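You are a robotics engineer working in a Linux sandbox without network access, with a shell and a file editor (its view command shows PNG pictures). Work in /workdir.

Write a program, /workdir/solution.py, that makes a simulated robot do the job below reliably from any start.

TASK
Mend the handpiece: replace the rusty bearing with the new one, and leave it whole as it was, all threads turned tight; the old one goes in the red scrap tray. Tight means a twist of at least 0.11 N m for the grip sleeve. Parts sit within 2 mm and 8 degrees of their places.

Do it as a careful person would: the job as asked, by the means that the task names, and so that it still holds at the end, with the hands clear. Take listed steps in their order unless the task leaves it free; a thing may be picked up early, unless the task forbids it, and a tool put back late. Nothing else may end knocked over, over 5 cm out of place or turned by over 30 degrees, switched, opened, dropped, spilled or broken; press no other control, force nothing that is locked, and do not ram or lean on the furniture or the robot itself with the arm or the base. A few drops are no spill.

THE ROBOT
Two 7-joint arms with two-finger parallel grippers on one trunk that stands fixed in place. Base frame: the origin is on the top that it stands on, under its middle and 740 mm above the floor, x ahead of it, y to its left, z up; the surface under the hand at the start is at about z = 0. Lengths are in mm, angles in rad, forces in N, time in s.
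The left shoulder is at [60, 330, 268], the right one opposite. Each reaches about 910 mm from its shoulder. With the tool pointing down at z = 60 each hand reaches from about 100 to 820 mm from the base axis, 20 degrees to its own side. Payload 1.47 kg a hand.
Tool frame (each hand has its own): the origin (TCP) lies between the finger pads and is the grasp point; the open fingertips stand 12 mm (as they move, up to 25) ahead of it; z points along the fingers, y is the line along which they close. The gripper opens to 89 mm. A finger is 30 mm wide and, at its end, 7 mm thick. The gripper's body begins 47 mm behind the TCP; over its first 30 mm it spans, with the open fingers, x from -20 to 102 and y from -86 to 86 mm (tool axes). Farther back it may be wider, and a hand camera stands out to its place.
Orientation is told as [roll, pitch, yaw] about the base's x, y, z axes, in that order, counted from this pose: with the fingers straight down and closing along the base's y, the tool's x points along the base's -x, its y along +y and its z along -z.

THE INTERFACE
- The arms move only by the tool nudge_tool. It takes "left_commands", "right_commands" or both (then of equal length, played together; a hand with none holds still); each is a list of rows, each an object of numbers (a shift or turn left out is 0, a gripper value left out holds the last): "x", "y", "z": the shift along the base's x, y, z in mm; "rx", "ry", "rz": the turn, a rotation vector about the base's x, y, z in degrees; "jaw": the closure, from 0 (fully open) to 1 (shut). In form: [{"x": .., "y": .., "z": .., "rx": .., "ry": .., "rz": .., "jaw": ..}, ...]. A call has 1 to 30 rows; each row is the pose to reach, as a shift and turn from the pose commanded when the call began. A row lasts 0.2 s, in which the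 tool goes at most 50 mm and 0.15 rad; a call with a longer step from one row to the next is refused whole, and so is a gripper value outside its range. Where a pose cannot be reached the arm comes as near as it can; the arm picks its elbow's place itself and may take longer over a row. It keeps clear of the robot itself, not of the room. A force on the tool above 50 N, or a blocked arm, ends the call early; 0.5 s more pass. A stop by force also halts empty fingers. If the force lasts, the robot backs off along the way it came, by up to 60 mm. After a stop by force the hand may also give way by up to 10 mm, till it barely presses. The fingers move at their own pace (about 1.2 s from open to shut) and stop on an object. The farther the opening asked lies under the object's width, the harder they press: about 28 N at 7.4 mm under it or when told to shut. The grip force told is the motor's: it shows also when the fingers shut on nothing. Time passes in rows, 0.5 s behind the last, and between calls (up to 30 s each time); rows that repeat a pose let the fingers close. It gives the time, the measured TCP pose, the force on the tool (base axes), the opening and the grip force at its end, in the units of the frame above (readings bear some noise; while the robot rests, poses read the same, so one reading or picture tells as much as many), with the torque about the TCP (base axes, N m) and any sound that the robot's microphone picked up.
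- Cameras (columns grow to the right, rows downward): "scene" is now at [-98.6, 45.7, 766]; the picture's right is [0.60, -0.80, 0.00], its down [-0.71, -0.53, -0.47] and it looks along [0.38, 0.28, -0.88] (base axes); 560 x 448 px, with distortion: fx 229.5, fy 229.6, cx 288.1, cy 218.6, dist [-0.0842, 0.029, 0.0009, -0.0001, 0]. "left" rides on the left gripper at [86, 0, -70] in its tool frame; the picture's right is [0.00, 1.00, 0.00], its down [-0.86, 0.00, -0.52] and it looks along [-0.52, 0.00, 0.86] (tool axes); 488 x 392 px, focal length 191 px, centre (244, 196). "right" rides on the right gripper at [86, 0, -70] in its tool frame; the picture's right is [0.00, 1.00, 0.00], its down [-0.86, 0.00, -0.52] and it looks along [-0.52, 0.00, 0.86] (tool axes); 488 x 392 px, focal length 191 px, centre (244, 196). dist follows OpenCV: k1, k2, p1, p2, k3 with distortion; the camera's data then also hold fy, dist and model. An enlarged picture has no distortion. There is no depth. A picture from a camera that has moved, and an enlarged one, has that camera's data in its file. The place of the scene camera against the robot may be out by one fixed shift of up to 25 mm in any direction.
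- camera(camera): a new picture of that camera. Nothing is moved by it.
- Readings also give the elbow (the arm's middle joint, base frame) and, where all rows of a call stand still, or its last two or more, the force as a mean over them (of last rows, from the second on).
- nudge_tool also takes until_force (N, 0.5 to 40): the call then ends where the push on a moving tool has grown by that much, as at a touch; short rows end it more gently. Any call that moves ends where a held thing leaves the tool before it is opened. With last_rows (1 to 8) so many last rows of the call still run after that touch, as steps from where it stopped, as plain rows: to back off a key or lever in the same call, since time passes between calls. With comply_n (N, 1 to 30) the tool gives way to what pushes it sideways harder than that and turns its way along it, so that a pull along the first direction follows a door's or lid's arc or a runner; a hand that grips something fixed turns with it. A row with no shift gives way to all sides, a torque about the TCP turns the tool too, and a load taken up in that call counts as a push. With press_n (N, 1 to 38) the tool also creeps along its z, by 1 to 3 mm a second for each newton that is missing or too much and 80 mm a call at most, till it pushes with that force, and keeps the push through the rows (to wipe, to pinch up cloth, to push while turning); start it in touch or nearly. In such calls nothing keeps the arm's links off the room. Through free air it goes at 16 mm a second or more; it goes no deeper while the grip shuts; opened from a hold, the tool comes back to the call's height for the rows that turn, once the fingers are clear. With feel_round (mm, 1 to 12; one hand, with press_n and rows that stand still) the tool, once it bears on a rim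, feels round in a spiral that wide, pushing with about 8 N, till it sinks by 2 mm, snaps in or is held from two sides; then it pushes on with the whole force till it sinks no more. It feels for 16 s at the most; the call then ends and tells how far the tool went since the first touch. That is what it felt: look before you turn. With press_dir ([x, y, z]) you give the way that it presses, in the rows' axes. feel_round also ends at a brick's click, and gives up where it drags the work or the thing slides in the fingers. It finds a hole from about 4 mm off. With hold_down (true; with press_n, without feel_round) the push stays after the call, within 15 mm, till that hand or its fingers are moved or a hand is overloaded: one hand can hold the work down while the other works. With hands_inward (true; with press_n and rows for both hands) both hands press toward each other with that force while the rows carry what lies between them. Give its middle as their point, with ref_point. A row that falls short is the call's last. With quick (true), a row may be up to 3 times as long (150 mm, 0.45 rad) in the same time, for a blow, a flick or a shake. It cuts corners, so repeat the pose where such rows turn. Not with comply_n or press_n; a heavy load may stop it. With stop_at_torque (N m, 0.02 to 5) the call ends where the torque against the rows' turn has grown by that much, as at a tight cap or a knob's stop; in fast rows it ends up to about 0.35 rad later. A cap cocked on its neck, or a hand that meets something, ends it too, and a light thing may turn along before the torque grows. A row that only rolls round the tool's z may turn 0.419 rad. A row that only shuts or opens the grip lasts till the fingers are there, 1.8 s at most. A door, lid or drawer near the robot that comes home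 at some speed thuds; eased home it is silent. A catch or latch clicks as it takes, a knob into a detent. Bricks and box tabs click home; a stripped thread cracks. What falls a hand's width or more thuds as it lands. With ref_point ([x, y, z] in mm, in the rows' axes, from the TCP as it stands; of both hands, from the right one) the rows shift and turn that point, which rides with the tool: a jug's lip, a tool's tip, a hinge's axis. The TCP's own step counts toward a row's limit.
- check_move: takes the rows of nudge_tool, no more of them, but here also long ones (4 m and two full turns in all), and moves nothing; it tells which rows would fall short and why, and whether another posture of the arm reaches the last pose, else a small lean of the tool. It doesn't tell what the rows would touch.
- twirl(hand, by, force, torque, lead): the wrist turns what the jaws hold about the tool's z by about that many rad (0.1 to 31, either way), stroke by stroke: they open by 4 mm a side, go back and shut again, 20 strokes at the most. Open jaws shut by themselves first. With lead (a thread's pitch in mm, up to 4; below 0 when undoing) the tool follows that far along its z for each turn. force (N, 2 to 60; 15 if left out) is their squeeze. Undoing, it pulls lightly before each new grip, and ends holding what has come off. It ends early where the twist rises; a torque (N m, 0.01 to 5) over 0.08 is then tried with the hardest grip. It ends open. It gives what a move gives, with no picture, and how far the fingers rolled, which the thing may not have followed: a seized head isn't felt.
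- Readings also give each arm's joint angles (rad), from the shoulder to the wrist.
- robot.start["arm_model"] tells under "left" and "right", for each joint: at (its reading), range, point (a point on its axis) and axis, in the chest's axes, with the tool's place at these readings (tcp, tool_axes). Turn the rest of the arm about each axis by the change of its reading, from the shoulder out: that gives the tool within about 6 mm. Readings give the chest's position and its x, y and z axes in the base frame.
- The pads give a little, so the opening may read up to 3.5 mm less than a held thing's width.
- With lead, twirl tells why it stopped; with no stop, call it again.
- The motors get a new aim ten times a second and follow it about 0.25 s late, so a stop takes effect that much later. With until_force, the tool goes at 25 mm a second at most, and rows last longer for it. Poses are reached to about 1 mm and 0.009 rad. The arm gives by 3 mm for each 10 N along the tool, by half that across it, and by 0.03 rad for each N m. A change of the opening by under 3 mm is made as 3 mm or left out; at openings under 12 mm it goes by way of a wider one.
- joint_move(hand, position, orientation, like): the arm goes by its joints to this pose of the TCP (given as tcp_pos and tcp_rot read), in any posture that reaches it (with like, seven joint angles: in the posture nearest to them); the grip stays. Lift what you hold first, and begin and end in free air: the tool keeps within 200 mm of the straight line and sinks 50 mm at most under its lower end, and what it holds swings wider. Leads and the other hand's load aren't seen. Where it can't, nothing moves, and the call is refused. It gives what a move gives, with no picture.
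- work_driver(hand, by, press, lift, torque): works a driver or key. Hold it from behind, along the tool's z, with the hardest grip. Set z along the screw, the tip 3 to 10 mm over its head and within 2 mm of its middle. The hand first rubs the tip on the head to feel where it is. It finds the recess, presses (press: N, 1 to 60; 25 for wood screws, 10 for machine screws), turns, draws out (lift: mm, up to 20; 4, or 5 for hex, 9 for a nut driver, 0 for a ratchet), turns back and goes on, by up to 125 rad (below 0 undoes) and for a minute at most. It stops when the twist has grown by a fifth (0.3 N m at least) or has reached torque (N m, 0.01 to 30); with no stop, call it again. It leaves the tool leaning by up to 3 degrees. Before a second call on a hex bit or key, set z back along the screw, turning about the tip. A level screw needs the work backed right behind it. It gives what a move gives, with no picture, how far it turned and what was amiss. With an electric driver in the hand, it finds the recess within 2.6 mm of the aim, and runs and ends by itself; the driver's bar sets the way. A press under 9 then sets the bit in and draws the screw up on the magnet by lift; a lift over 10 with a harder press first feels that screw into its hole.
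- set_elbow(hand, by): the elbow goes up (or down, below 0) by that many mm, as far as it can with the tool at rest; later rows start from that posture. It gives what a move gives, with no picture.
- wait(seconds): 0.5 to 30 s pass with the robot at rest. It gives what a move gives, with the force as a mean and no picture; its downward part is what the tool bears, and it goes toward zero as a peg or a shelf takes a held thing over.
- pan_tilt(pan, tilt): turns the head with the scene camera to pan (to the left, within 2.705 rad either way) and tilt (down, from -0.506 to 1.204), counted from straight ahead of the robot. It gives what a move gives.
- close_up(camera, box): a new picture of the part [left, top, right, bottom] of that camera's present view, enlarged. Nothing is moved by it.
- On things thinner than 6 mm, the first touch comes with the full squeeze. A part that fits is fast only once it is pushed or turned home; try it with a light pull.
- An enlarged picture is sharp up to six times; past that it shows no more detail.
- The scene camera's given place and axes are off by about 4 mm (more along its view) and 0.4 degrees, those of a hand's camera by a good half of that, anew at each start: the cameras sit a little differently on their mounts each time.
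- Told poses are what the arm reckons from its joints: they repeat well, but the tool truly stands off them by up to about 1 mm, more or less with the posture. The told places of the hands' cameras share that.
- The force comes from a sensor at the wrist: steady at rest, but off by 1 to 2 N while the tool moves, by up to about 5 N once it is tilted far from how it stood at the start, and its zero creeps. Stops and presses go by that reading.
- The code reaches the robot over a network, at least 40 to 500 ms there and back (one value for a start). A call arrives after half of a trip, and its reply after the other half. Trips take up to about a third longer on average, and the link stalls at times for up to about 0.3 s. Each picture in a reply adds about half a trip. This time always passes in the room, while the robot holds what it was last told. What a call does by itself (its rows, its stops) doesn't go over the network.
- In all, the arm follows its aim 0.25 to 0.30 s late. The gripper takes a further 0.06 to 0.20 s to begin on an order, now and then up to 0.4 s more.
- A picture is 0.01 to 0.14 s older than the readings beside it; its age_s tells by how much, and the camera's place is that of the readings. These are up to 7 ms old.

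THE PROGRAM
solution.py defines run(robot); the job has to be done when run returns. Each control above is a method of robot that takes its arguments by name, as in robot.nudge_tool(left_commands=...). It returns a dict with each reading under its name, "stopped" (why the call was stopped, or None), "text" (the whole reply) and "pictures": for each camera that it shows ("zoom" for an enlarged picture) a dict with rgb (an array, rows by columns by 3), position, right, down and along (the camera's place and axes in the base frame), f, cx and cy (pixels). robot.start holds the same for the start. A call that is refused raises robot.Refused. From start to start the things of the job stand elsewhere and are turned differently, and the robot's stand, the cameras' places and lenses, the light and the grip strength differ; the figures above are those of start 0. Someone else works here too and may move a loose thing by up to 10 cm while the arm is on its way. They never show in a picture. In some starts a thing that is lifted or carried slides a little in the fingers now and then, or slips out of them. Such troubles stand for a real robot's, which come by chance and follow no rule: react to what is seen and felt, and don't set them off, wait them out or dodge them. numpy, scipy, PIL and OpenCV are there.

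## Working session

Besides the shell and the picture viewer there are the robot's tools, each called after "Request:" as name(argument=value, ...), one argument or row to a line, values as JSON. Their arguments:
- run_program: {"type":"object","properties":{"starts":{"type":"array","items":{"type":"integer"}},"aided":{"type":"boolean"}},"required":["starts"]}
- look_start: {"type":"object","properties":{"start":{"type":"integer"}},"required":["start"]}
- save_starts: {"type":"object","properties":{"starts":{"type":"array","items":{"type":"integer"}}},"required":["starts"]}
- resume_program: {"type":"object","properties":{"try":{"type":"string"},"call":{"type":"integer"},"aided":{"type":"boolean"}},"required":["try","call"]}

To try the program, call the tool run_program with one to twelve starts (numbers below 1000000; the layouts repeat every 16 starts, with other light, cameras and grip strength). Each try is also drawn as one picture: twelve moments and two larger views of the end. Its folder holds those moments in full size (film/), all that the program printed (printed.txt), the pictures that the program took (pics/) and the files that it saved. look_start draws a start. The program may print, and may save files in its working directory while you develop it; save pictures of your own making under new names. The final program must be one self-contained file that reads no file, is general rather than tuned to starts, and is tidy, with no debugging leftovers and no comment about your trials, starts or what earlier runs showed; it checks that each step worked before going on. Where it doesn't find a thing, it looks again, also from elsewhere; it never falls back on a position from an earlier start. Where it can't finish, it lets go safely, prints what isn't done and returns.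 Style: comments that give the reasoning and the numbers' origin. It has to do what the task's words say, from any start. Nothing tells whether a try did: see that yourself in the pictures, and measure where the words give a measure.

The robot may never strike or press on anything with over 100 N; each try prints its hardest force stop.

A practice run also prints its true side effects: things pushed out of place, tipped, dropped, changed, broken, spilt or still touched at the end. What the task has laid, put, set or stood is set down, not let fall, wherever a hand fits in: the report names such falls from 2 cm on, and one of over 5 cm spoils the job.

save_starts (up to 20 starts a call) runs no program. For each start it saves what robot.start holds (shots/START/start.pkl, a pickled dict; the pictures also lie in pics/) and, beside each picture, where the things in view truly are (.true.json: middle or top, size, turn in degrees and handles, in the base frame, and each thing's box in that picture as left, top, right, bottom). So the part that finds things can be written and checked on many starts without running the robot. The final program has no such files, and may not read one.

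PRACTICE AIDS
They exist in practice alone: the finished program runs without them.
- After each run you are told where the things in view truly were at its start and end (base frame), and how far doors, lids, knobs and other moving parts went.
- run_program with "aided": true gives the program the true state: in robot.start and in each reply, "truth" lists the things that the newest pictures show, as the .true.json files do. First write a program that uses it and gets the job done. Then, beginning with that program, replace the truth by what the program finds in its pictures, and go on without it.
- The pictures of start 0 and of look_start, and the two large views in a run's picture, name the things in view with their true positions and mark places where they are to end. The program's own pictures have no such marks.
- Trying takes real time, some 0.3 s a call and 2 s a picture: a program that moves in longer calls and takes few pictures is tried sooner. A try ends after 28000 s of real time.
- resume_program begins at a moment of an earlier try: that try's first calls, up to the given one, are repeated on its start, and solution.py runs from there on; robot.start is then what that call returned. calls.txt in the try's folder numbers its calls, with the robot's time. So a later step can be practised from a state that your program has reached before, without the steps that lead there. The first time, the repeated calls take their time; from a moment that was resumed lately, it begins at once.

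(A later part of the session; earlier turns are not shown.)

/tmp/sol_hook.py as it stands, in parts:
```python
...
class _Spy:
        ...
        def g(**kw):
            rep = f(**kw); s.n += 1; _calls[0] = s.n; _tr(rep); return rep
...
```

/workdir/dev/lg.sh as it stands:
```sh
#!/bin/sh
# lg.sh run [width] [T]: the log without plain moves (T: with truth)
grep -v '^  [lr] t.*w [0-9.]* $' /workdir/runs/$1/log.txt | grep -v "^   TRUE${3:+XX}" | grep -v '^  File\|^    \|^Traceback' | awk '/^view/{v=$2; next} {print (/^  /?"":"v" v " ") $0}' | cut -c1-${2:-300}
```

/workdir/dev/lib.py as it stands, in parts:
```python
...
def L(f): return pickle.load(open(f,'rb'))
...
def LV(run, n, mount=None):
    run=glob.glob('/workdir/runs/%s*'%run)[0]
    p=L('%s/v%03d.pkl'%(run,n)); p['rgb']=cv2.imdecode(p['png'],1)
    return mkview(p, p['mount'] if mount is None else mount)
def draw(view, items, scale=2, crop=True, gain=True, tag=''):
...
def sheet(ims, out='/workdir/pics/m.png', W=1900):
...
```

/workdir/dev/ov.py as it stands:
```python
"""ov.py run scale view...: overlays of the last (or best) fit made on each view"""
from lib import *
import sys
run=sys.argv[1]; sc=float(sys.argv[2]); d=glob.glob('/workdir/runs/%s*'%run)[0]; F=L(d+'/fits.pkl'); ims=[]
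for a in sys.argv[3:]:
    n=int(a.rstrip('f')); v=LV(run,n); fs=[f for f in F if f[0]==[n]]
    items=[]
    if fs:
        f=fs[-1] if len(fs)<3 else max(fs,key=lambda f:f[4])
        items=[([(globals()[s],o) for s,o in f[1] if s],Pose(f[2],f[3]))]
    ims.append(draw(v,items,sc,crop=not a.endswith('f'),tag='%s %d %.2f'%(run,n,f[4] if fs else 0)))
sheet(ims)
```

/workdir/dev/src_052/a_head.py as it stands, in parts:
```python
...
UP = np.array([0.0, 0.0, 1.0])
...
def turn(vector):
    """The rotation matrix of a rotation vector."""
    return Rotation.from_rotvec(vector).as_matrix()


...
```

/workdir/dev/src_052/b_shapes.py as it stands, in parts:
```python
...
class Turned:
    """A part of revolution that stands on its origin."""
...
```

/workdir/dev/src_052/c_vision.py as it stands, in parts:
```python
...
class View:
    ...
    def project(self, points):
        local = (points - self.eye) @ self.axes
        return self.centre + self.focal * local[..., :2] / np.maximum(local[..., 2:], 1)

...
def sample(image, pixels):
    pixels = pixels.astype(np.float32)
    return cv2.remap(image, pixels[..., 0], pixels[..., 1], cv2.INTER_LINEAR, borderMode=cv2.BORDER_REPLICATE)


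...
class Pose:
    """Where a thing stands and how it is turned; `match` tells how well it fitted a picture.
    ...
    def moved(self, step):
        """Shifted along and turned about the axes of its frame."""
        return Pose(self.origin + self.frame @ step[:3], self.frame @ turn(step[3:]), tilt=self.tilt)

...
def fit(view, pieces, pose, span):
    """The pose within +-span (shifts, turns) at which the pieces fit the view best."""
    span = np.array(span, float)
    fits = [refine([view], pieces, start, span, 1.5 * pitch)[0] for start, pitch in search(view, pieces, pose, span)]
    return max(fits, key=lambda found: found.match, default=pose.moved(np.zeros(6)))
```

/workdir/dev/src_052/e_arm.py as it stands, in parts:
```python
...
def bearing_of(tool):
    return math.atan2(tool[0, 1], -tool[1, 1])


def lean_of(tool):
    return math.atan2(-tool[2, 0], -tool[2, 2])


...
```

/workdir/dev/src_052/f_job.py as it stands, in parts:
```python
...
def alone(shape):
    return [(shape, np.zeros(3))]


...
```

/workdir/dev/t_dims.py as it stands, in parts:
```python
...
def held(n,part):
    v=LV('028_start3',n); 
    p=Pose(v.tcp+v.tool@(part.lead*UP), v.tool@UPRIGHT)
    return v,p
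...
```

View /workdir/pics/m.png

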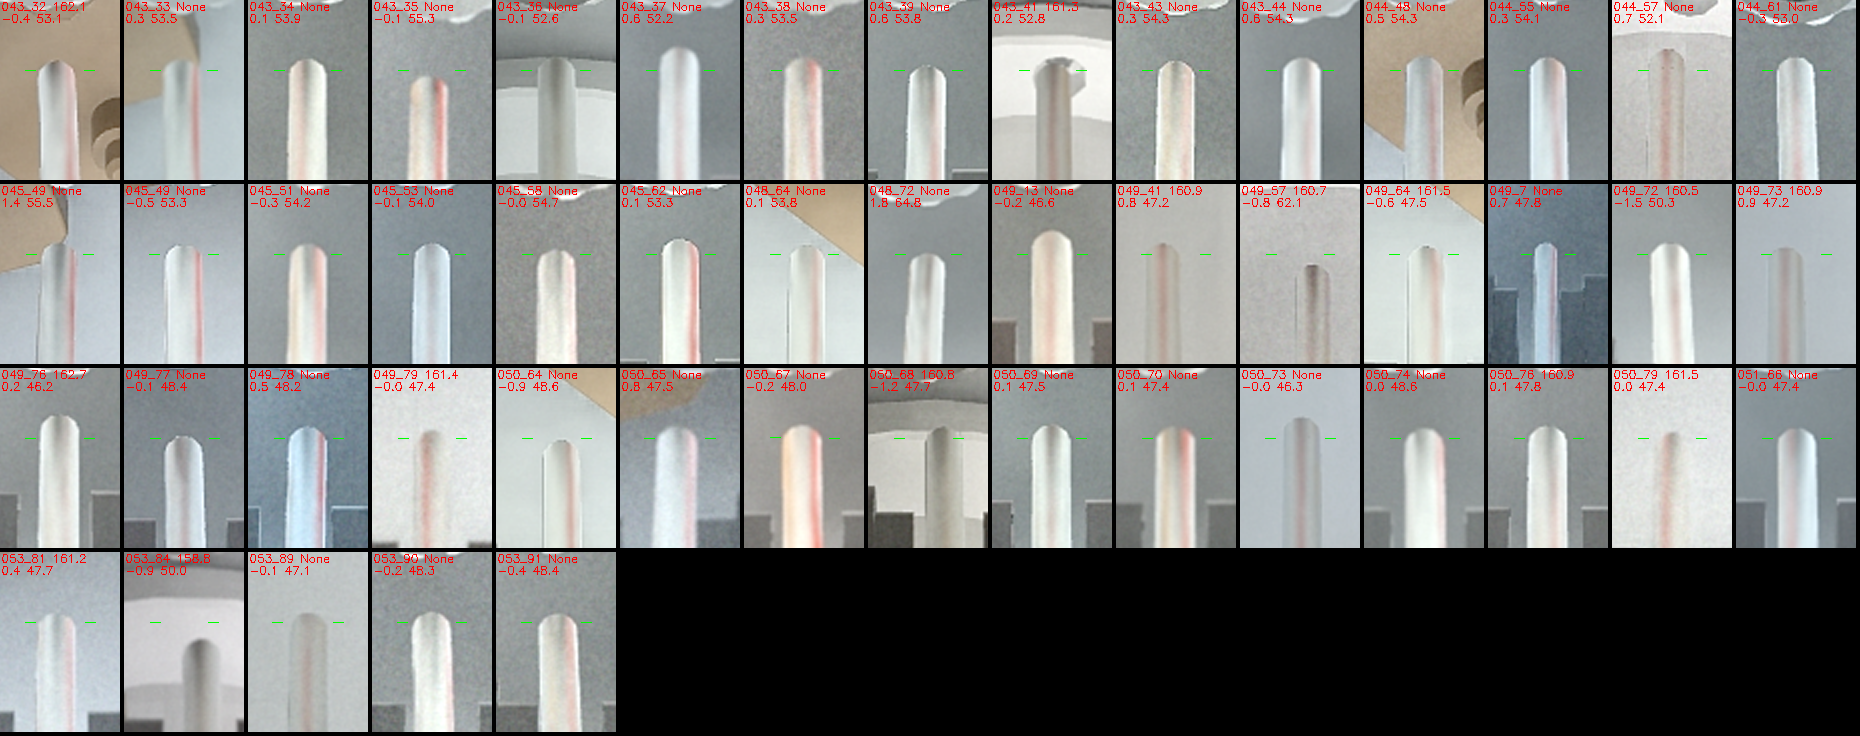

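```bash
cd /workdir && cat > dev/t_band.py <<'E'
from lib import *
rows=L('/tmp/held.pkl'); out=[]; ims=[]
for r in rows:
    v=LV(r['run'],r['v']); lean=lean_of(v.tool)
    was=np.array(r['was']); was[1]=0
    # the part's axes in the tool: upright now
    axes=v.tool.T@turn(bearing_of(v.tool)*UP)
    if r['run']=='053_start81' and r['v']>68: was=np.array([2.35,0,47.97])
    ih=Pose(was,axes)
    slides=np.arange(-6,22,0.25)
    line=v.tcp+ih(np.outer(31-slides,UP))@v.tool.T
    col=np.log(sample(v.tone,v.project(line)[None])[0]); blue=2*(col[:,2]-col[:,0])
    k=np.r_[-np.ones(8)/16,np.zeros(2),np.ones(7)/7,np.zeros(2),-np.ones(8)/16]
    b2=cv2.GaussianBlur(blue[:,None],(0,0),2)[:,0]; b2-=np.median(b2)
    i=b2.argmax(); rest=b2[np.abs(slides-slides[i])>2.5].max()
    foot=v.tcp+v.tool@ih(-slides[i]*UP)
    err=foot[2]-(r['true'][0][2]-26); old=(v.tcp+v.tool@np.array(r['found']))[2]-(r['true'][0][2]-26)
    out.append((r['run'],r['v'],slides[i],b2[i],rest,err,old,r['true'][1],lean))
    if abs(err)>1.3 or abs(old)>2 or b2[i]<0.25 or rest>0.5*b2[i]: print('%s v%d slide %.1f peak %.2f rest %.2f err %.1f old %.1f tilt %s lean %.2f'%out[-1])
a=np.array([o[2:7] for o in out]); print('peak',np.percentile(a[:,1],[0,5,50]),'err',np.percentile(a[:,3],[0,5,25,50,75,95,100]).round(2),'old',np.percentile(a[:,4],[0,5,25,50,75,95,100]).round(2))
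print('slide',np.percentile(a[:,0],[0,5,25,50,75,90,95,100]))
E
./py dev/t_band.py
```

```text
043_start33 v16 slide 2.0 peak 0.25 rest 0.01 err -2.2 old -0.7 tilt 1 lean 0.00
043_start33 v18 slide 1.2 peak 0.36 rest 0.11 err -1.8 old -0.5 tilt 1 lean -0.00
043_start33 v68 slide 1.0 peak 0.37 rest 0.01 err -1.3 old 0.2 tilt 0 lean 0.00
043_start34 v16 slide 1.8 peak 0.47 rest 0.01 err -1.7 old -0.1 tilt 0 lean 0.01
043_start34 v18 slide 1.5 peak 0.45 rest 0.06 err -1.6 old -0.1 tilt 0 lean 0.01
043_start34 v67 slide 1.5 peak 0.44 rest 0.05 err -1.4 old 0.1 tilt 0 lean -0.00
043_start35 v16 slide 2.0 peak 0.34 rest 0.02 err -1.6 old -0.3 tilt 0 lean -0.00
043_start35 v18 slide 1.0 peak 0.39 rest 0.06 err -1.8 old -0.8 tilt 0 lean -0.00
043_start35 v69 slide 2.8 peak 0.44 rest 0.04 err -2.7 old -1.0 tilt 3 lean 0.00
043_start37 v16 slide 1.2 peak 0.33 rest 0.01 err -1.6 old -0.2 tilt 1 lean -0.00
043_start37 v18 slide 1.5 peak 0.35 rest 0.07 err -1.8 old -0.3 tilt 1 lean -0.00
043_start38 v16 slide 1.8 peak 0.31 rest 0.00 err -1.6 old -0.3 tilt 0 lean -0.00
043_start38 v18 slide 1.5 peak 0.31 rest 0.05 err -1.7 old -0.3 tilt 0 lean -0.00
043_start39 v16 slide 1.8 peak 0.31 rest 0.01 err -2.4 old -1.0 tilt 0 lean 0.00
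043_start39 v18 slide 1.5 peak 0.47 rest 0.18 err -2.3 old -0.8 tilt 0 lean 0.00
043_start39 v71 slide 1.5 peak 0.42 rest 0.03 err -1.8 old -0.2 tilt 2 lean 0.00
043_start41 v15 slide 1.5 peak 0.45 rest 0.01 err -2.2 old -0.9 tilt 0 lean 0.08
043_start41 v17 slide 1.2 peak 0.35 rest 0.05 err -1.7 old -0.4 tilt 0 lean 0.08
043_start43 v16 slide 1.5 peak 0.29 rest 0.02 err -1.4 old 0.2 tilt 1 lean 0.00
043_start43 v18 slide 1.5 peak 0.31 rest 0.04 err -1.4 old 0.1 tilt 1 lean 0.00
043_start43 v68 slide 1.5 peak 0.57 rest 0.06 err -1.6 old -0.4 tilt 0 lean -0.00
043_start44 v16 slide 1.5 peak 0.38 rest 0.02 err -2.2 old -0.8 tilt 1 lean -0.00
043_start44 v18 slide 1.5 peak 0.62 rest 0.24 err -2.0 old -0.5 tilt 1 lean 0.00
043_start44 v67 slide 1.8 peak 0.50 rest 0.05 err -1.5 old -0.1 tilt 1 lean 0.00
043_start45 v15 slide 2.0 peak 0.41 rest 0.05 err -2.4 old -0.8 tilt 1 lean 0.00
043_start45 v17 slide 1.2 peak 0.29 rest 0.03 err -2.0 old -0.7 tilt 1 lean -0.00
044_start48 v18 slide 1.2 peak 0.53 rest 0.05 err -1.4 old -0.1 tilt 1 lean 0.05
044_start48 v100 slide 1.2 peak 0.49 rest 0.01 err -1.5 old -0.3 tilt 1 lean 0.03
044_start50 v16 slide 2.0 peak 0.48 rest 0.01 err -2.2 old -0.8 tilt 0 lean -0.00
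044_start50 v18 slide 1.5 peak 0.44 rest 0.04 err -2.5 old -1.0 tilt 0 lean 0.00
044_start52 v16 slide 1.0 peak 0.42 rest 0.03 err -1.4 old -0.1 tilt 1 lean -0.00
044_start52 v18 slide 1.5 peak 0.43 rest 0.01 err -1.4 old 0.1 tilt 1 lean 0.00
044_start54 v16 slide 2.0 peak 0.44 rest 0.01 err -1.9 old -0.6 tilt 0 lean -0.00
044_start54 v18 slide 1.5 peak 0.44 rest 0.06 err -2.2 old -0.8 tilt 0 lean -0.00
044_start55 v16 slide 1.8 peak 0.49 rest 0.01 err -1.8 old -0.3 tilt 0 lean -0.00
044_start55 v18 slide 1.2 peak 0.44 rest 0.01 err -2.0 old -0.8 tilt 0 lean -0.00
044_start55 v88 slide 1.5 peak 0.53 rest 0.02 err -1.6 old -0.4 tilt 0 lean -0.00
044_start59 v16 slide 2.0 peak 0.28 rest 0.01 err -1.9 old -0.4 tilt 1 lean -0.00
044_start59 v18 slide 1.2 peak 0.37 rest 0.07 err -1.9 old -2.5 tilt 1 lean -0.00
044_start59 v22 slide -0.8 peak 0.24 rest 0.01 err -1.2 old 0.0 tilt 0 lean -0.00
044_start59 v24 slide 1.5 peak 0.36 rest 0.02 err -1.7 old -0.2 tilt 0 lean 0.00
044_start61 v17 slide 1.5 peak 0.47 rest 0.02 err -1.6 old -0.2 tilt 0 lean 0.00
045_start49 v16 slide 1.5 peak 0.38 rest 0.03 err -1.5 old -0.2 tilt 2 lean 0.00
045_start49 v18 slide 1.2 peak 0.53 rest 0.17 err -1.7 old -0.4 tilt 2 lean 0.00
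045_start49 v19 slide 1.5 peak 0.68 rest 0.18 err -1.5 old -0.0 tilt 2 lean 0.00
045_start49 v20 slide 1.0 peak 0.63 rest 0.21 err -2.0 old -1.0 tilt 1 lean -0.00
045_start49 v21 slide 1.5 peak 0.51 rest 0.14 err -1.9 old -0.4 tilt 2 lean -0.00
045_start49 v22 slide 1.2 peak 0.77 rest 0.35 err -1.6 old -0.4 tilt 2 lean 0.00
045_start49 v23 slide 1.2 peak 0.54 rest 0.19 err -1.8 old -0.5 tilt 1 lean 0.00
045_start49 v25 slide 1.8 peak 0.66 rest 0.17 err -2.2 old -0.4 tilt 2 lean 0.01
045_start49 v26 slide 1.5 peak 0.63 rest 0.25 err -1.5 old 0.0 tilt 2 lean 0.01
045_start49 v27 slide 1.2 peak 0.66 rest 0.23 err -1.3 old -0.1 tilt 2 lean -0.00
045_start49 v28 slide 1.2 peak 0.56 rest 0.19 err -1.6 old -0.5 tilt 1 lean -0.00
045_start49 v29 slide 1.2 peak 0.81 rest 0.34 err -1.6 old -0.2 tilt 1 lean 0.01
045_start49 v30 slide 1.5 peak 0.57 rest 0.20 err -1.7 old -0.3 tilt 1 lean -0.00
045_start49 v31 slide 1.2 peak 0.69 rest 0.33 err -1.9 old -0.6 tilt 1 lean -0.00
045_start49 v32 slide 1.5 peak 0.64 rest 0.09 err -2.1 old -0.6 tilt 1 lean -0.00
045_start49 v33 slide 1.2 peak 0.52 rest 0.12 err -2.2 old -1.0 tilt 1 lean -0.00
045_start49 v34 slide 1.2 peak 0.46 rest 0.07 err -1.7 old -0.5 tilt 1 lean -0.00
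045_start49 v35 slide 1.5 peak 0.61 rest 0.19 err -2.2 old -0.8 tilt 1 lean -0.00
045_start49 v39 slide 2.2 peak 0.52 rest 0.03 err -1.8 old -0.7 tilt 2 lean -0.00
045_start49 v48 slide 1.2 peak 0.52 rest 0.04 err -2.2 old -0.9 tilt 1 lean 0.08
045_start51 v25 slide 0.8 peak 0.24 rest 0.04 err -0.7 old 0.8 tilt 0 lean -1.54
045_start51 v30 slide 1.5 peak 0.39 rest 0.01 err -2.1 old -0.6 tilt 0 lean -0.00
045_start51 v32 slide 1.5 peak 0.54 rest 0.18 err -1.6 old 2.9 tilt 0 lean -0.00
045_start51 v138 slide 1.8 peak 0.35 rest 0.01 err -1.8 old -0.2 tilt 0 lean -0.00
045_start53 v16 slide 2.0 peak 0.48 rest 0.01 err -2.4 old -0.9 tilt 0 lean -0.00
045_start53 v18 slide 1.5 peak 0.55 rest 0.05 err -2.5 old -1.2 tilt 1 lean 0.00
045_start53 v83 slide 1.8 peak 0.57 rest 0.06 err -2.1 old -0.7 tilt 0 lean -0.00
045_start56 v16 slide 2.0 peak 0.55 rest 0.02 err -2.8 old -1.1 tilt 0 lean 0.00
045_start56 v18 slide 1.5 peak 0.50 rest 0.02 err -1.5 old -0.0 tilt 0 lean 0.00
045_start58 v15 slide 3.0 peak 0.44 rest 0.01 err -1.7 old -0.2 tilt 0 lean 0.00
045_start58 v17 slide 1.8 peak 0.44 rest 0.04 err -2.8 old -1.1 tilt 0 lean 0.00
045_start58 v113 slide 2.8 peak 0.33 rest 0.01 err -3.3 old -1.7 tilt 2 lean 0.00
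045_start60 v16 slide 3.0 peak 0.45 rest 0.02 err -1.5 old -0.2 tilt 1 lean 0.00
045_start60 v18 slide 1.2 peak 0.41 rest 0.02 err -2.2 old -1.0 tilt 1 lean 0.00
045_start63 v18 slide 1.5 peak 0.46 rest 0.01 err -1.3 old 0.1 tilt 1 lean 0.04
048_start64 v16 slide 1.8 peak 0.43 rest 0.04 err -2.0 old -1.0 tilt 0 lean 0.12
048_start64 v18 slide 1.0 peak 0.45 rest 0.04 err -1.6 old -0.6 tilt 0 lean 0.12
048_start72 v18 slide 1.2 peak 0.59 rest 0.04 err -1.3 old -0.1 tilt 0 lean 0.04
049_start13 v15 slide 1.2 peak 0.34 rest 0.05 err -1.4 old -0.2 tilt 0 lean -0.00
049_start13 v17 slide 1.2 peak 0.42 rest 0.03 err -2.1 old -0.7 tilt 0 lean -0.00
049_start41 v17 slide 2.2 peak 0.18 rest 0.03 err -1.1 old -0.5 tilt 1 lean 0.24
049_start57 v15 slide 1.0 peak 0.50 rest 0.06 err -1.3 old -0.2 tilt 1 lean 0.24
049_start57 v85 slide 16.2 peak 0.79 rest 0.06 err -1.5 old -0.8 tilt 3 lean 0.24
049_start64 v18 slide 1.0 peak 0.38 rest 0.04 err -1.9 old -0.8 tilt 0 lean 0.12
049_start7 v16 slide 3.0 peak 0.62 rest 0.01 err -3.6 old -0.9 tilt 0 lean 0.05
049_start7 v18 slide 2.8 peak 0.65 rest 0.01 err -2.0 old 0.8 tilt 0 lean 0.05
049_start7 v67 slide 15.2 peak 0.01 rest 0.01 err -145.8 old -130.5 tilt 1 lean 0.00
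049_start72 v16 slide 1.5 peak 0.56 rest 0.01 err -1.5 old -0.4 tilt 0 lean 0.04
049_start72 v18 slide 1.2 peak 0.45 rest 0.01 err -2.2 old -1.0 tilt 0 lean 0.04
049_start72 v92 slide 3.0 peak 0.37 rest 0.04 err -1.8 old -0.6 tilt 2 lean 0.04
049_start75 v16 slide 0.8 peak 0.15 rest 0.01 err -1.2 old -0.2 tilt 1 lean -0.00
049_start75 v18 slide 1.2 peak 0.16 rest 0.02 err -0.9 old 0.3 tilt 1 lean -0.00
049_start76 v16 slide 1.8 peak 0.52 rest 0.01 err -1.5 old -0.3 tilt 0 lean -0.00
049_start76 v18 slide 1.2 peak 0.75 rest 0.07 err -2.0 old -0.7 tilt 0 lean -0.00
049_start77 v15 slide 1.2 peak 0.51 rest 0.03 err -1.3 old -0.2 tilt 1 lean 0.00
049_start77 v17 slide 1.2 peak 0.66 rest 0.01 err -1.6 old -0.4 tilt 1 lean 0.00
049_start77 v77 slide 1.5 peak 0.53 rest 0.03 err -1.4 old -0.2 tilt 2 lean -0.00
049_start78 v16 slide 2.8 peak 0.62 rest 0.01 err -2.0 old -0.7 tilt 0 lean 0.05
049_start78 v18 slide 1.2 peak 0.64 rest 0.01 err -1.3 old -0.1 tilt 0 lean 0.05
049_start79 v18 slide 1.0 peak 0.32 rest 0.01 err -1.7 old -0.7 tilt 0 lean 0.16
050_start64 v16 slide 1.5 peak 0.43 rest 0.02 err -1.4 old -0.6 tilt 0 lean 0.12
050_start64 v18 slide 1.0 peak 0.57 rest 0.04 err -1.8 old -0.7 tilt 0 lean 0.12
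050_start64 v114 slide 1.8 peak 0.56 rest 0.02 err -2.1 old -1.0 tilt 2 lean 0.12
050_start65 v16 slide 1.5 peak 0.56 rest 0.02 err -1.5 old -10.3 tilt 0 lean 0.08
050_start65 v18 slide -2.8 peak 0.06 rest 0.06 err -7.2 old -10.5 tilt 0 lean 0.08
050_start65 v22 slide 1.0 peak 0.01 rest 0.01 err -11.6 old -6.6 tilt 0 lean 0.08
050_start65 v24 slide -6.0 peak 0.77 rest 0.04 err -0.8 old -2.1 tilt 0 lean 0.08
050_start66 v18 slide 1.2 peak 0.58 rest 0.01 err -2.0 old 0.8 tilt 0 lean -0.00
050_start67 v18 slide 1.2 peak 0.55 rest 0.03 err -1.4 old -0.4 tilt 0 lean -0.01
050_start67 v81 slide 1.5 peak 0.35 rest 0.02 err -1.8 old -0.5 tilt 1 lean 0.00
050_start69 v16 slide 1.8 peak 0.41 rest 0.02 err -1.8 old -0.6 tilt 0 lean 0.01
050_start69 v18 slide 1.2 peak 0.45 rest 0.04 err -2.2 old -1.0 tilt 0 lean -0.00
050_start70 v16 slide 2.0 peak 0.21 rest 0.01 err -2.7 old -1.2 tilt 0 lean 0.00
050_start70 v18 slide 1.5 peak 0.40 rest 0.05 err -2.6 old -1.2 tilt 0 lean 0.00
050_start70 v97 slide 1.0 peak 0.40 rest 0.04 err -1.6 old -0.2 tilt 0 lean -0.00
050_start73 v81 slide 1.5 peak 0.59 rest 0.07 err -1.9 old 0.6 tilt 2 lean 0.25
050_start74 v15 slide 1.5 peak 0.34 rest 0.02 err -1.5 old -0.1 tilt 1 lean -0.00
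050_start74 v17 slide 1.2 peak 0.41 rest 0.01 err -1.3 old -0.1 tilt 1 lean -0.00
050_start75 v16 slide 1.2 peak 0.21 rest 0.01 err -0.8 old 0.3 tilt 0 lean -0.00
050_start75 v18 slide 1.2 peak 0.11 rest 0.04 err -1.5 old -0.2 tilt 1 lean 0.00
050_start76 v82 slide 0.8 peak 0.58 rest 0.03 err -1.4 old -0.2 tilt 1 lean -0.00
050_start79 v18 slide 1.0 peak 0.49 rest 0.01 err -1.9 old 0.8 tilt 0 lean 0.16
051_start66 v87 slide 1.0 peak 0.54 rest 0.03 err -1.3 old 0.1 tilt 0 lean 0.00
053_start81 v70 slide 0.0 peak 0.58 rest 0.06 err -0.3 old 3.2 tilt 2 lean 0.08
053_start81 v71 slide 0.2 peak 0.54 rest 0.01 err -1.3 old 5.5 tilt 1 lean 0.08
053_start81 v72 slide -3.5 peak 0.44 rest 0.05 err 0.3 old 7.2 tilt 9 lean 0.08
053_start84 v67 slide 1.2 peak 0.31 rest 0.02 err -1.6 old -2.5 tilt 1 lean -0.00
053_start90 v15 slide 1.8 peak 0.44 rest 0.03 err -1.9 old -0.9 tilt 1 lean -0.00
053_start90 v17 slide 1.2 peak 0.45 rest 0.05 err -2.0 old -0.7 tilt 0 lean 0.00
053_start91 v18 slide 1.0 peak 0.53 rest 0.06 err -1.4 old -0.4 tilt 0 lean -0.00
053_start91 v67 slide 1.2 peak 0.71 rest 0.06 err -1.5 old -0.5 tilt 1 lean -0.00
peak [0.00926694 0.24397413 0.46960689] err [-145.85   -2.55   -1.88   -1.5    -1.11   -0.54    0.3 ] old [-130.49   -1.2    -0.64   -0.21    0.14    1.08    7.23]
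slide [-6.      0.25    1.      1.25    1.5     2.      2.8125 16.25  ]
```

```bash
cd /workdir && ./py dev/ov.py 049_start7/ 1 66f 67f 68f 2>/dev/null; cp pics/m.png pics/m1.png; ./py dev/ov.py 050_start65 0.9 16f 18f 22f 24f; cp pics/m.png pics/m2.png; ./py -c "
from lib import *
a=cv2.imread('/workdir/pics/m1.png');b=cv2.imread('/workdir/pics/m2.png');sheet([a,b])"; dev/lg.sh 050_start65 200 T | grep -n "^v1[4-9]\|^v2[0-5]" | head -50; ls -d runs/049_start7*
```

```text
34:v14 board again [222.74, 266.82, 0.0] 0.87
35:v15 board fits [0.15, 0.13, 0.7, 0.16]
36:v16 held bur [3.21, -0.16, 57.96] 0.56 was [2.4, -0.0, 47.65]
40:v17 block [0.1, 0.32, 0.0] 0.49
41:v18 held bur [3.25, -0.03, 58.53] 0.53 was [3.21, -0.16, 57.96]
45:v18 entry bur [0.0, -0.0, 0.0] None
47:v18 bur in block None
48:v18 TROUBLE the bur did not go into its block
50:v19 ==== step remove bur 4
51:v19 stance [240.36, 259.79, 58.0] -0.31 0.08 -0.61 15.3 15.3
53:v20 board again [222.36, 267.79, 0.0] 0.87
54:v21 board fits [0.14, 0.15, 0.71, 0.15]
55:v22 held bur [2.94, 0.01, 54.54] 0.54 was [3.25, -0.03, 58.53]
58:v23 block [-0.45, 1.03, 0.0] 0.49
59:v24 held bur [2.57, 0.22, 49.87] 0.58 was [2.94, 0.01, 54.54]
65:v24 entry bur [0.0, -0.0, 0.0] None
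67:v24 bur in block 7.67
69:v24 #### state 9 call 76 take off the dust cap
70:v24 ==== step remove dust cap 5
71:v24 spot cost 115.01 [354.0, 246.0]
72:v24 stance [354.0, 246.0, 25.5] 0.46 0.0 -0.92 30.0 30
74:v25 stance [354.0, 246.0, 25.5] 0.46 0.0 -0.92 60.0 30
75:v25 stance [265.44, 172.64, 120.0] 0.0 0.0 -0.0 30.0 30
runs/049_start7
runs/049_start72
runs/049_start73
runs/049_start75
runs/049_start76
runs/049_start77
runs/049_start78
runs/049_start79
```

View /workdir/pics/m.png

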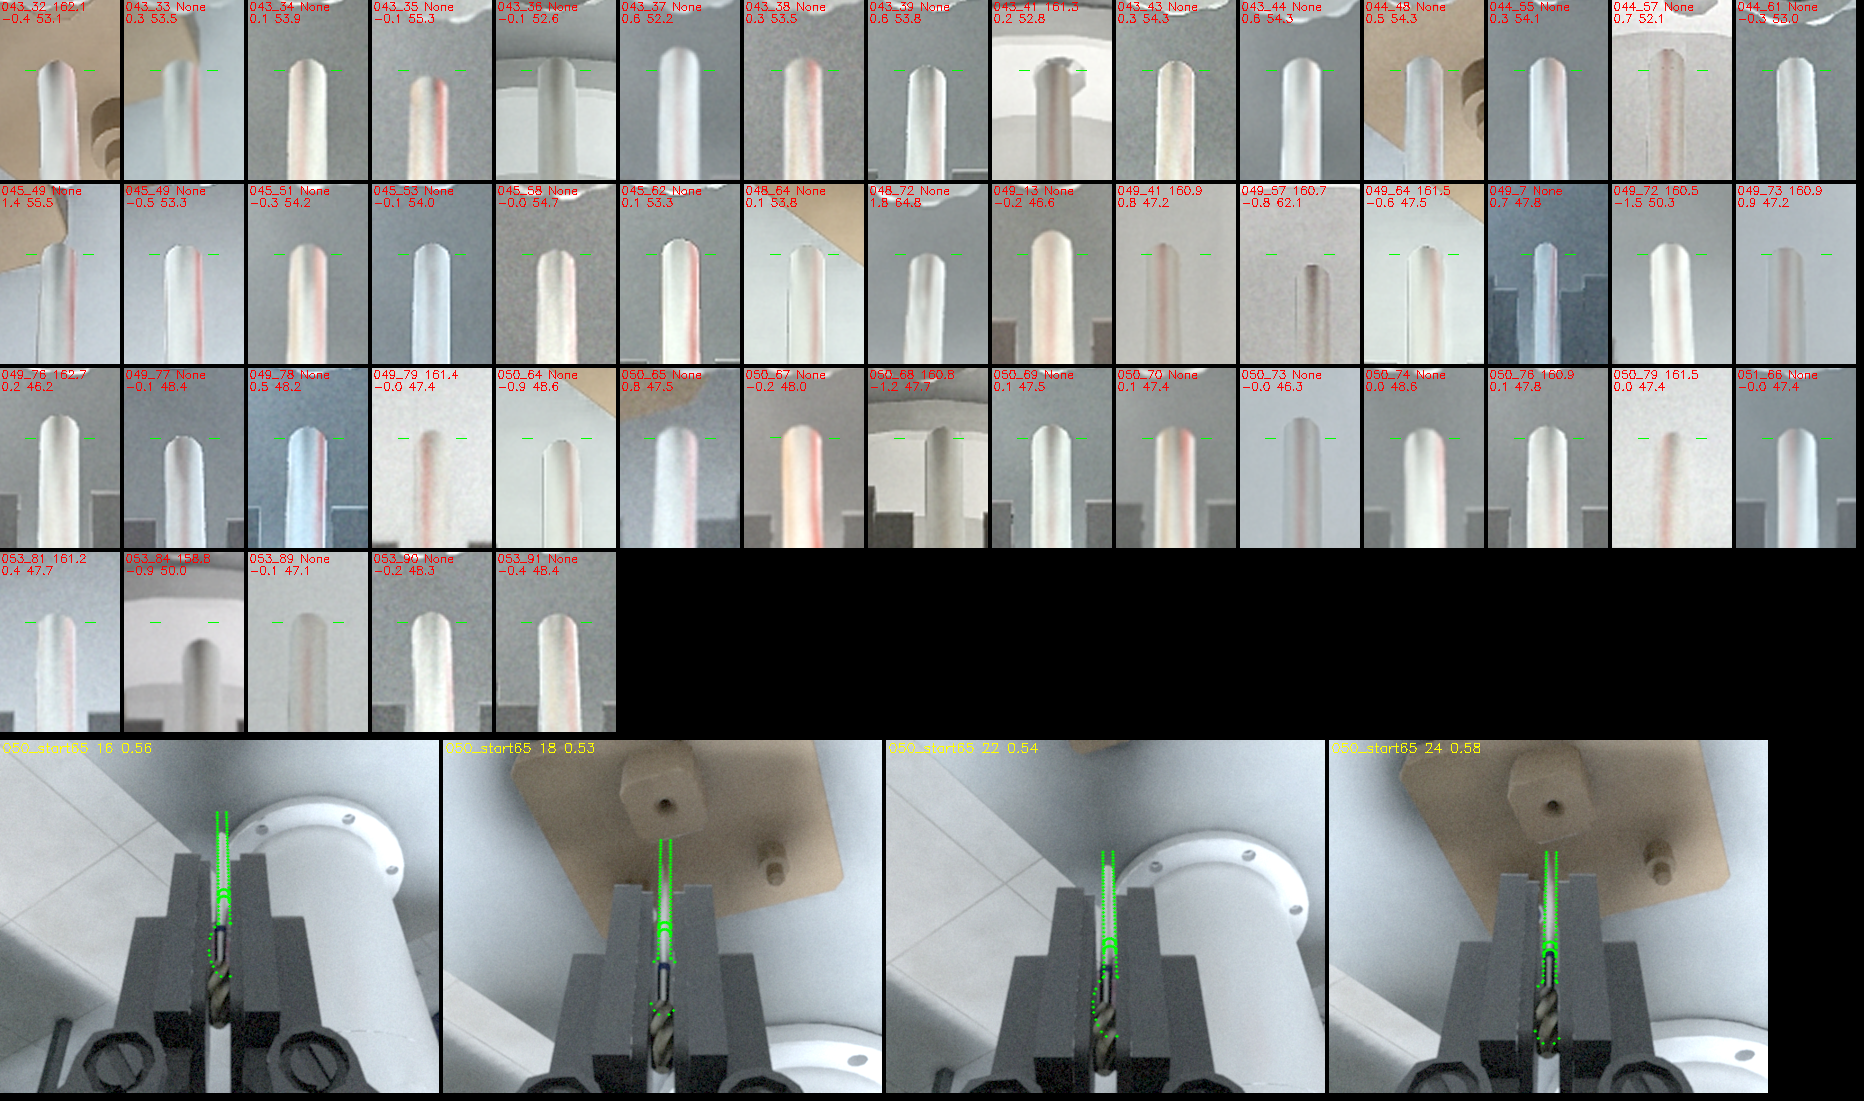

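```bash
cd /workdir && sed -i "s|    run=glob.glob('/workdir/runs/%s\*'%run)\[0\]|    run=sorted(glob.glob('/workdir/runs/%s*'%run))[0]|" dev/lib.py && sed -i "s|d=glob.glob('/workdir/runs/%s\*'%run)\[0\]|d=sorted(glob.glob('/workdir/runs/%s*'%run))[0]|" dev/ov.py && cat > dev/t_tip.py <<'E'
from lib import *
TIP = Turned([(0, 1.175), (7, 1.175)], 0, [(0, 1.175)])
rows=L('/tmp/held.pkl'); out=[]; ims=[]
for r in rows:
    if r['axis'] is None or r['was'][0]<-20: continue
    v=LV(r['run'],r['v']); z=LV(r['run'],r['axis'])
    was=np.array(r['was']); axes=v.tool.T@turn(bearing_of(v.tool)*UP); ih=Pose(was,axes)
    slides=np.arange(-6,22,0.25)
    line=v.tcp+ih(np.outer(31-slides,UP)+[1.175,0,0])@v.tool.T
    col=np.log(sample(v.tone,v.project(line)[None])[0]); blue=2*(col[:,2]-col[:,0])
    b2=cv2.GaussianBlur(blue[:,None],(0,0),2)[:,0]; b2-=np.median(b2)
    w=np.maximum(b2-0.5*b2.max(),0); s=(w*slides).sum()/w.sum()
    use=s if abs(s)>2.2 else 0
    pose=Pose(z.tcp+z.tool@ih(-use*UP),z.tool@axes)
    t=fit(z,alone(TIP),pose,[2.5,2.5,0,0,0,0]); d=(t.origin-pose.origin)@pose.axes
    used=(z.tcp+z.tool@np.array(r['found'])-pose.origin)@pose.axes
    miss=d[:2]-used[:2]
    out.append((s,d[0],d[1],t.match,miss[0],miss[1],r['entry']!='None'))
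    print('%-12s band %5.2f tip x %5.2f y %5.2f m %.2f  miss %5.2f %5.2f  lean %.2f %s'%(r['run'],s,d[0],d[1],t.match,*miss,lean_of(v.tool),r['entry']))
    ims.append(draw(z,[(alone(TIP),t)],2,tag=r['run'][:4]+r['run'][9:]))
sheet(ims)
a=np.array(out,float); k=np.abs(a[:,0])<2.2
print('band',a[k,0].mean(),a[k,0].std(),'x',a[k,1].mean(),a[k,1].std(),'y',a[k,2].mean(),a[k,2].std(),'corr',np.corrcoef(a[k,0],a[k,1])[0,1])
E
./py dev/t_tip.py
```

```text
043_start32  band -1.14 tip x -1.24 y  0.54 m 0.89  miss -1.24  0.16  lean -0.00 162.17
043_start33  band -0.33 tip x -0.69 y -0.08 m 0.89  miss -0.70  0.19  lean 0.00 None
043_start34  band  0.17 tip x -0.33 y -0.06 m 0.96  miss -0.33  0.04  lean -0.00 None
043_start35  band  1.29 tip x -0.86 y  0.29 m 0.89  miss -0.85  0.14  lean 0.00 None
043_start36  band -1.41 tip x -1.10 y  0.11 m 0.77  miss -1.10 -0.01  lean -0.00 None
043_start37  band -1.31 tip x -0.45 y -0.50 m 1.00  miss -0.45  0.09  lean -0.00 None
043_start38  band -0.28 tip x -0.36 y -0.19 m 0.97  miss -0.35  0.10  lean -0.01 None
043_start39  band  0.19 tip x -0.92 y -0.49 m 0.90  miss -0.92  0.11  lean 0.00 None
043_start41  band -0.28 tip x -1.08 y -0.24 m 0.83  miss -1.08 -0.03  lean 0.08 161.38
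043_start43  band  0.26 tip x -0.30 y -0.29 m 0.97  miss -0.30  0.01  lean -0.00 None
043_start44  band  0.33 tip x -0.05 y -0.69 m 1.00  miss -0.05 -0.09  lean 0.00 None
044_start48  band -0.07 tip x -0.04 y -0.52 m 0.95  miss -0.04 -0.01  lean 0.03 None
044_start55  band  0.28 tip x  0.06 y -0.28 m 1.00  miss  0.06  0.02  lean -0.00 None
044_start57  band -1.27 tip x -0.49 y -0.32 m 0.65  miss -0.50  0.42  lean 0.16 None
044_start61  band -0.86 tip x -0.82 y  0.41 m 1.00  miss -0.82  0.06  lean 0.00 None
045_start49  band  0.95 tip x  0.40 y -0.55 m 0.74  miss  0.40  0.13  lean -0.00 None
045_start49  band -0.24 tip x -0.60 y  0.47 m 0.86  miss -0.60  0.01  lean 0.08 None
045_start51  band  0.34 tip x -0.20 y  0.25 m 1.00  miss -0.20 -0.01  lean -0.00 None
045_start53  band  0.41 tip x -0.08 y  0.10 m 1.00  miss -0.08  0.03  lean -0.00 None
045_start58  band  1.37 tip x -0.15 y  0.04 m 0.97  miss -0.15  0.00  lean 0.00 None
045_start62  band -0.37 tip x -0.41 y -0.10 m 1.00  miss -0.41 -0.01  lean 0.00 None
048_start64  band -0.10 tip x -0.61 y -0.30 m 0.85  miss -0.61 -0.22  lean 0.12 None
048_start72  band 10.73 tip x -1.07 y -1.64 m 0.98  miss -1.08  0.13  lean 0.04 None
049_start13  band -1.22 tip x -0.32 y  0.24 m 1.00  miss -0.32  0.05  lean -0.00 None
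049_start41  band -0.02 tip x -0.38 y  0.05 m 0.88  miss -0.38  0.87  lean 0.24 160.97
049_start57  band 15.44 tip x -2.02 y  0.01 m 0.68  miss -2.09 -0.74  lean 0.24 160.79
049_start64  band -0.51 tip x -1.01 y  0.53 m 0.79  miss -1.01 -0.05  lean 0.12 161.55
049_start7   band -0.26 tip x -0.36 y -0.54 m 1.00  miss -0.36  0.14  lean -0.00 None
049_start72  band  1.85 tip x  1.03 y  1.50 m 0.96  miss  1.04  0.03  lean 0.04 160.57
049_start73  band -0.11 tip x -0.71 y -0.19 m 0.89  miss -0.71  0.69  lean 0.24 160.92
049_start76  band -0.51 tip x -0.78 y -0.16 m 0.92  miss -0.77  0.03  lean -0.00 162.71
049_start77  band  0.34 tip x -0.83 y  0.09 m 0.98  miss -0.83  0.04  lean -0.00 None
049_start78  band -0.27 tip x -0.46 y -0.43 m 1.00  miss -0.46  0.04  lean -0.00 None
049_start79  band -0.11 tip x -0.52 y -0.45 m 0.48  miss -0.53 -0.48  lean 0.16 161.49
050_start64  band  0.72 tip x -0.83 y  0.96 m 0.58  miss -0.83  0.02  lean 0.12 None
050_start65  band -0.15 tip x -0.54 y -0.64 m 0.99  miss -0.55  0.20  lean 0.04 None
050_start67  band  0.31 tip x -0.09 y  0.36 m 1.00  miss -0.09  0.14  lean 0.00 None
050_start68  band  0.05 tip x -0.23 y  0.22 m 0.74  miss -0.23 -0.96  lean -0.00 160.82
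050_start69  band -0.49 tip x -0.55 y -0.08 m 0.90  miss -0.56  0.04  lean 0.00 None
050_start70  band -0.30 tip x -0.57 y  0.03 m 0.94  miss -0.57  0.08  lean -0.00 None
050_start73  band  0.87 tip x -0.45 y -0.06 m 0.97  miss -0.45 -0.09  lean 0.25 None
050_start74  band  0.75 tip x  0.05 y  0.02 m 1.00  miss  0.05  0.02  lean -0.00 None
050_start76  band -0.54 tip x -0.60 y  0.02 m 0.96  miss -0.60  0.08  lean -0.00 160.99
050_start79  band -0.60 tip x -1.13 y -0.59 m 0.41  miss -1.13 -0.55  lean 0.16 161.58
051_start66  band -0.29 tip x -0.70 y  0.01 m 0.98  miss -0.70 -0.01  lean 0.00 None
053_start81  band -0.30 tip x -0.79 y -0.25 m 0.88  miss -0.79  0.19  lean 0.08 161.21
053_start84  band  0.00 tip x -1.09 y -0.16 m 0.86  miss -1.10 -1.11  lean -0.00 158.84
053_start89  band -0.12 tip x -0.50 y  0.09 m 0.94  miss -0.50 -0.01  lean 0.24 None
053_start90  band -0.28 tip x -0.70 y  0.18 m 1.00  miss -0.70  0.02  lean -0.00 None
053_start91  band  0.08 tip x -0.42 y  0.25 m 0.99  miss -0.42 -0.11  lean -0.00 None
band -0.06629296949361688 0.6713583680479229 x -0.4949695654969813 0.4137628712535723 y -0.029113292796425938 0.4143858020257112 corr 0.5563682423263976
```

View /workdir/pics/m.png

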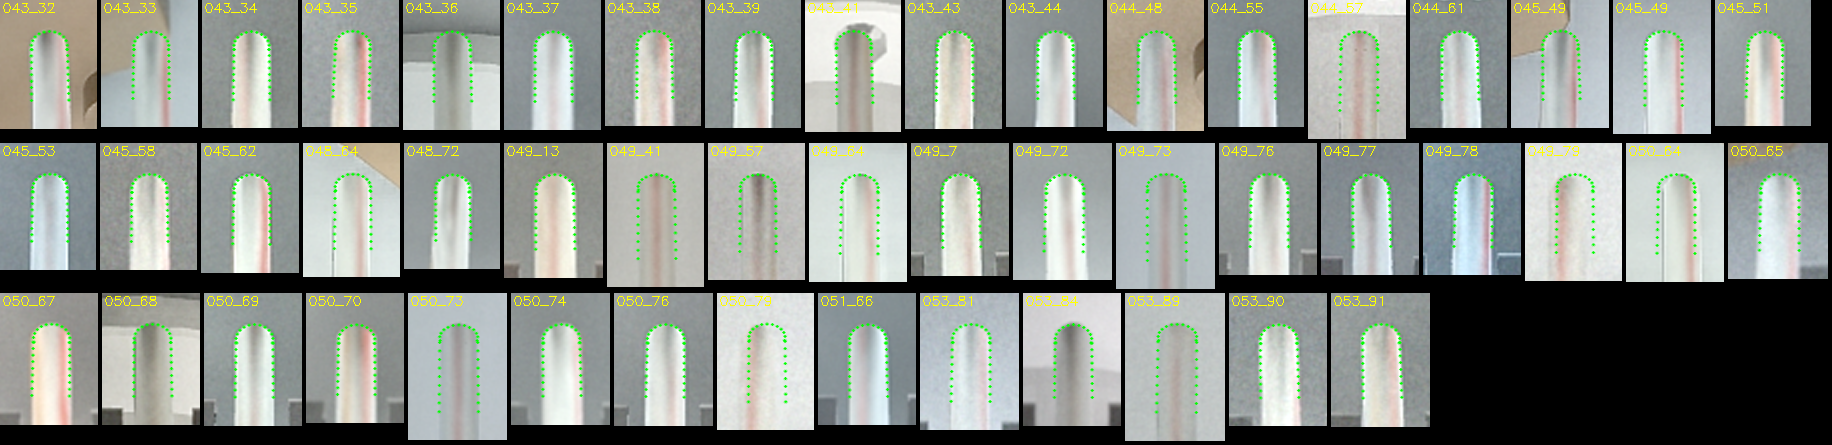

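```bash
cd /workdir && cat > dev/t_held2.py <<'E'
from lib import *
import re, os
T={'collar':('brass collar',4),'dust cap':('dust cap',5),'grip sleeve':('grip sleeve',32),'new bearing':('new bearing',2.5),'rusty bearing':('rusty bearing',2.5)}
res={k:[] for k in T}
for d in sorted(glob.glob('/workdir/runs/04[3-9]_*')+glob.glob('/workdir/runs/05*_*')):
    if not os.path.exists(d+'/log.txt'): continue
    v=0; true={}
    for l in open(d+'/log.txt'):
        if l.startswith('view '): v=int(l.split()[1])
        elif l.startswith('   TRUE'):
            for m in re.finditer(r'([a-z ]+) (\[.*?\]) tilt (\w+)',l[7:]): true[m.group(1).strip()]=(eval(m.group(2)),m.group(3))
        elif l.startswith('held '):
            m=re.match(r'held (.*?) (\[.*?\]) ([-\d.]+) was (\[.*?\])',l)
            if m.group(1) not in T: continue
            p=L('%s/v%03d.pkl'%(d,v)); tcp,tool=p['pose']; n,h=T[m.group(1)]
            f=np.array(eval(m.group(2))); w=np.array(eval(m.group(4))); mt=float(m.group(3))
            used=f if mt>0.35 else w
            e=(tcp+tool@used)[2]-(true[n][0][2]-h); res[m.group(1)].append((e,mt,used[2]-w[2],used[1]))
            if abs(e)>1.8 or mt<0.45: print(os.path.basename(d),v,m.group(1),'err %.1f match %.2f slid %.1f'%(e,mt,f[2]-w[2]),true[n])
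for k,a in res.items():
    a=np.array(a); print(k,len(a),'err',np.percentile(a[:,0],[0,5,50,95,100]).round(1),'match',np.percentile(a[:,1],[0,5,50]).round(2),'slid>2',(a[:,2]>2).sum(),'y std %.2f'%a[:,3].std())
E
./py dev/t_held2.py
```

```text
collar 86 err [-0.9 -0.8 -0.1  0.4  0.7] match [0.78 0.8  0.88] slid>2 1 y std 0.08
dust cap 101 err [-1.4 -0.8 -0.1  0.7  0.9] match [0.6  0.69 0.87] slid>2 0 y std 0.11
grip sleeve 106 err [-1.5 -1.  -0.3  0.3  0.6] match [0.61 0.64 0.76] slid>2 3 y std 0.25
new bearing 51 err [-1.  -0.7 -0.   0.4  0.8] match [0.83 0.86 0.91] slid>2 0 y std 0.06
rusty bearing 47 err [-1.3 -0.9 -0.3  0.2  0.4] match [0.62 0.64 0.74] slid>2 0 y std 0.10
```

```bash
cd /workdir && cat > dev/t_tip2.py <<'E'
from lib import *
rows=L('/tmp/held.pkl'); rng=np.random.default_rng(0); cases=[]
REF=Turned([(0, 0.9),(0.3,1.175), (7, 1.175)], 0, [(0.3, 1.175)])
for r in rows:
    if r['axis'] is None or r['was'][0]<-20: continue
    z=LV(r['run'],r['axis']); axes=turn(bearing_of(z.tool)*UP)
    pose=Pose(z.tcp+z.tool@np.array(r['found']),axes); cases.append((r,z,fit(z,alone(REF),pose,[2,2,0,0,0,0])))
for length in (4,7,10):
  TIP=Turned([(0, 0.9),(0.3,1.175), (length, 1.175)], 0, [(0.3, 1.175)])
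  for sx,sy in ((3,3),(7,3)):
    good=[];bad=[];t0=time.time()
    for r,z,ref in cases:
        for k in range(2):
            t=fit(z,alone(TIP),ref.moved(np.r_[rng.uniform(-sx,sx)*.8,rng.uniform(-sy,sy)*.6,0,0,0,0]),[sx,sy,0,0,0,0])
            e=np.linalg.norm(t.origin-ref.origin)
            (good if e<0.35 else bad).append((round(t.match,2),round(e,1),r['run'][1:3]+r['run'][9:]))
    print(length,sx,'good',len(good),sorted(g[0] for g in good)[:8],'bad',sorted(bad)[::-1][:8],'%.2fs'%((time.time()-t0)/100))
E
./py dev/t_tip2.py | sed 's/np.float64//g'
```

```text
4 3 good 96 [0.41, 0.42, 0.49, 0.49, 0.54, 0.6, 0.61, 0.61] bad [(0.64, (0.4), '5064'), (0.63, (3.2), '4336'), (0.54, (1.8), '5068'), (0.0, (2.7), '4913')] 0.03s
4 7 good 93 [0.41, 0.49, 0.5, 0.6, 0.61, 0.62, 0.66, 0.67] bad [(0.67, (7.1), '5068'), (0.63, (3.2), '4336'), (0.56, (10.4), '4979'), (0.56, (5.4), '5064'), (0.55, (10.1), '5079'), (0.0, (5.3), '5381'), (0.0, (5.1), '5074')] 0.03s
7 3 good 99 [0.41, 0.41, 0.49, 0.5, 0.58, 0.65, 0.65, 0.67] bad [(0.64, (0.4), '5064')] 0.03s
7 7 good 92 [0.5, 0.5, 0.65, 0.65, 0.67, 0.67, 0.7, 0.76] bad [(0.81, (7.3), '5068'), (0.74, (9.4), '4336'), (0.7, (4.2), '4341'), (0.64, (0.4), '5064'), (0.59, (5.3), '5064'), (0.54, (7.8), '5079'), (0.5, (6.3), '5079'), (0.0, (5.5), '5067')] 0.04s
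10 3 good 100 [0.45, 0.45, 0.47, 0.47, 0.57, 0.57, 0.61, 0.62] bad [] 0.04s
10 7 good 93 [0.45, 0.45, 0.47, 0.47, 0.57, 0.57, 0.66, 0.66] bad [(0.85, (7.2), '5068'), (0.82, (7.1), '5068'), (0.78, (4.7), '4341'), (0.75, (2.8), '4549'), (0.67, (10.3), '4964'), (0.65, (0.4), '5064'), (0.64, (0.4), '5064')] 0.04s
```

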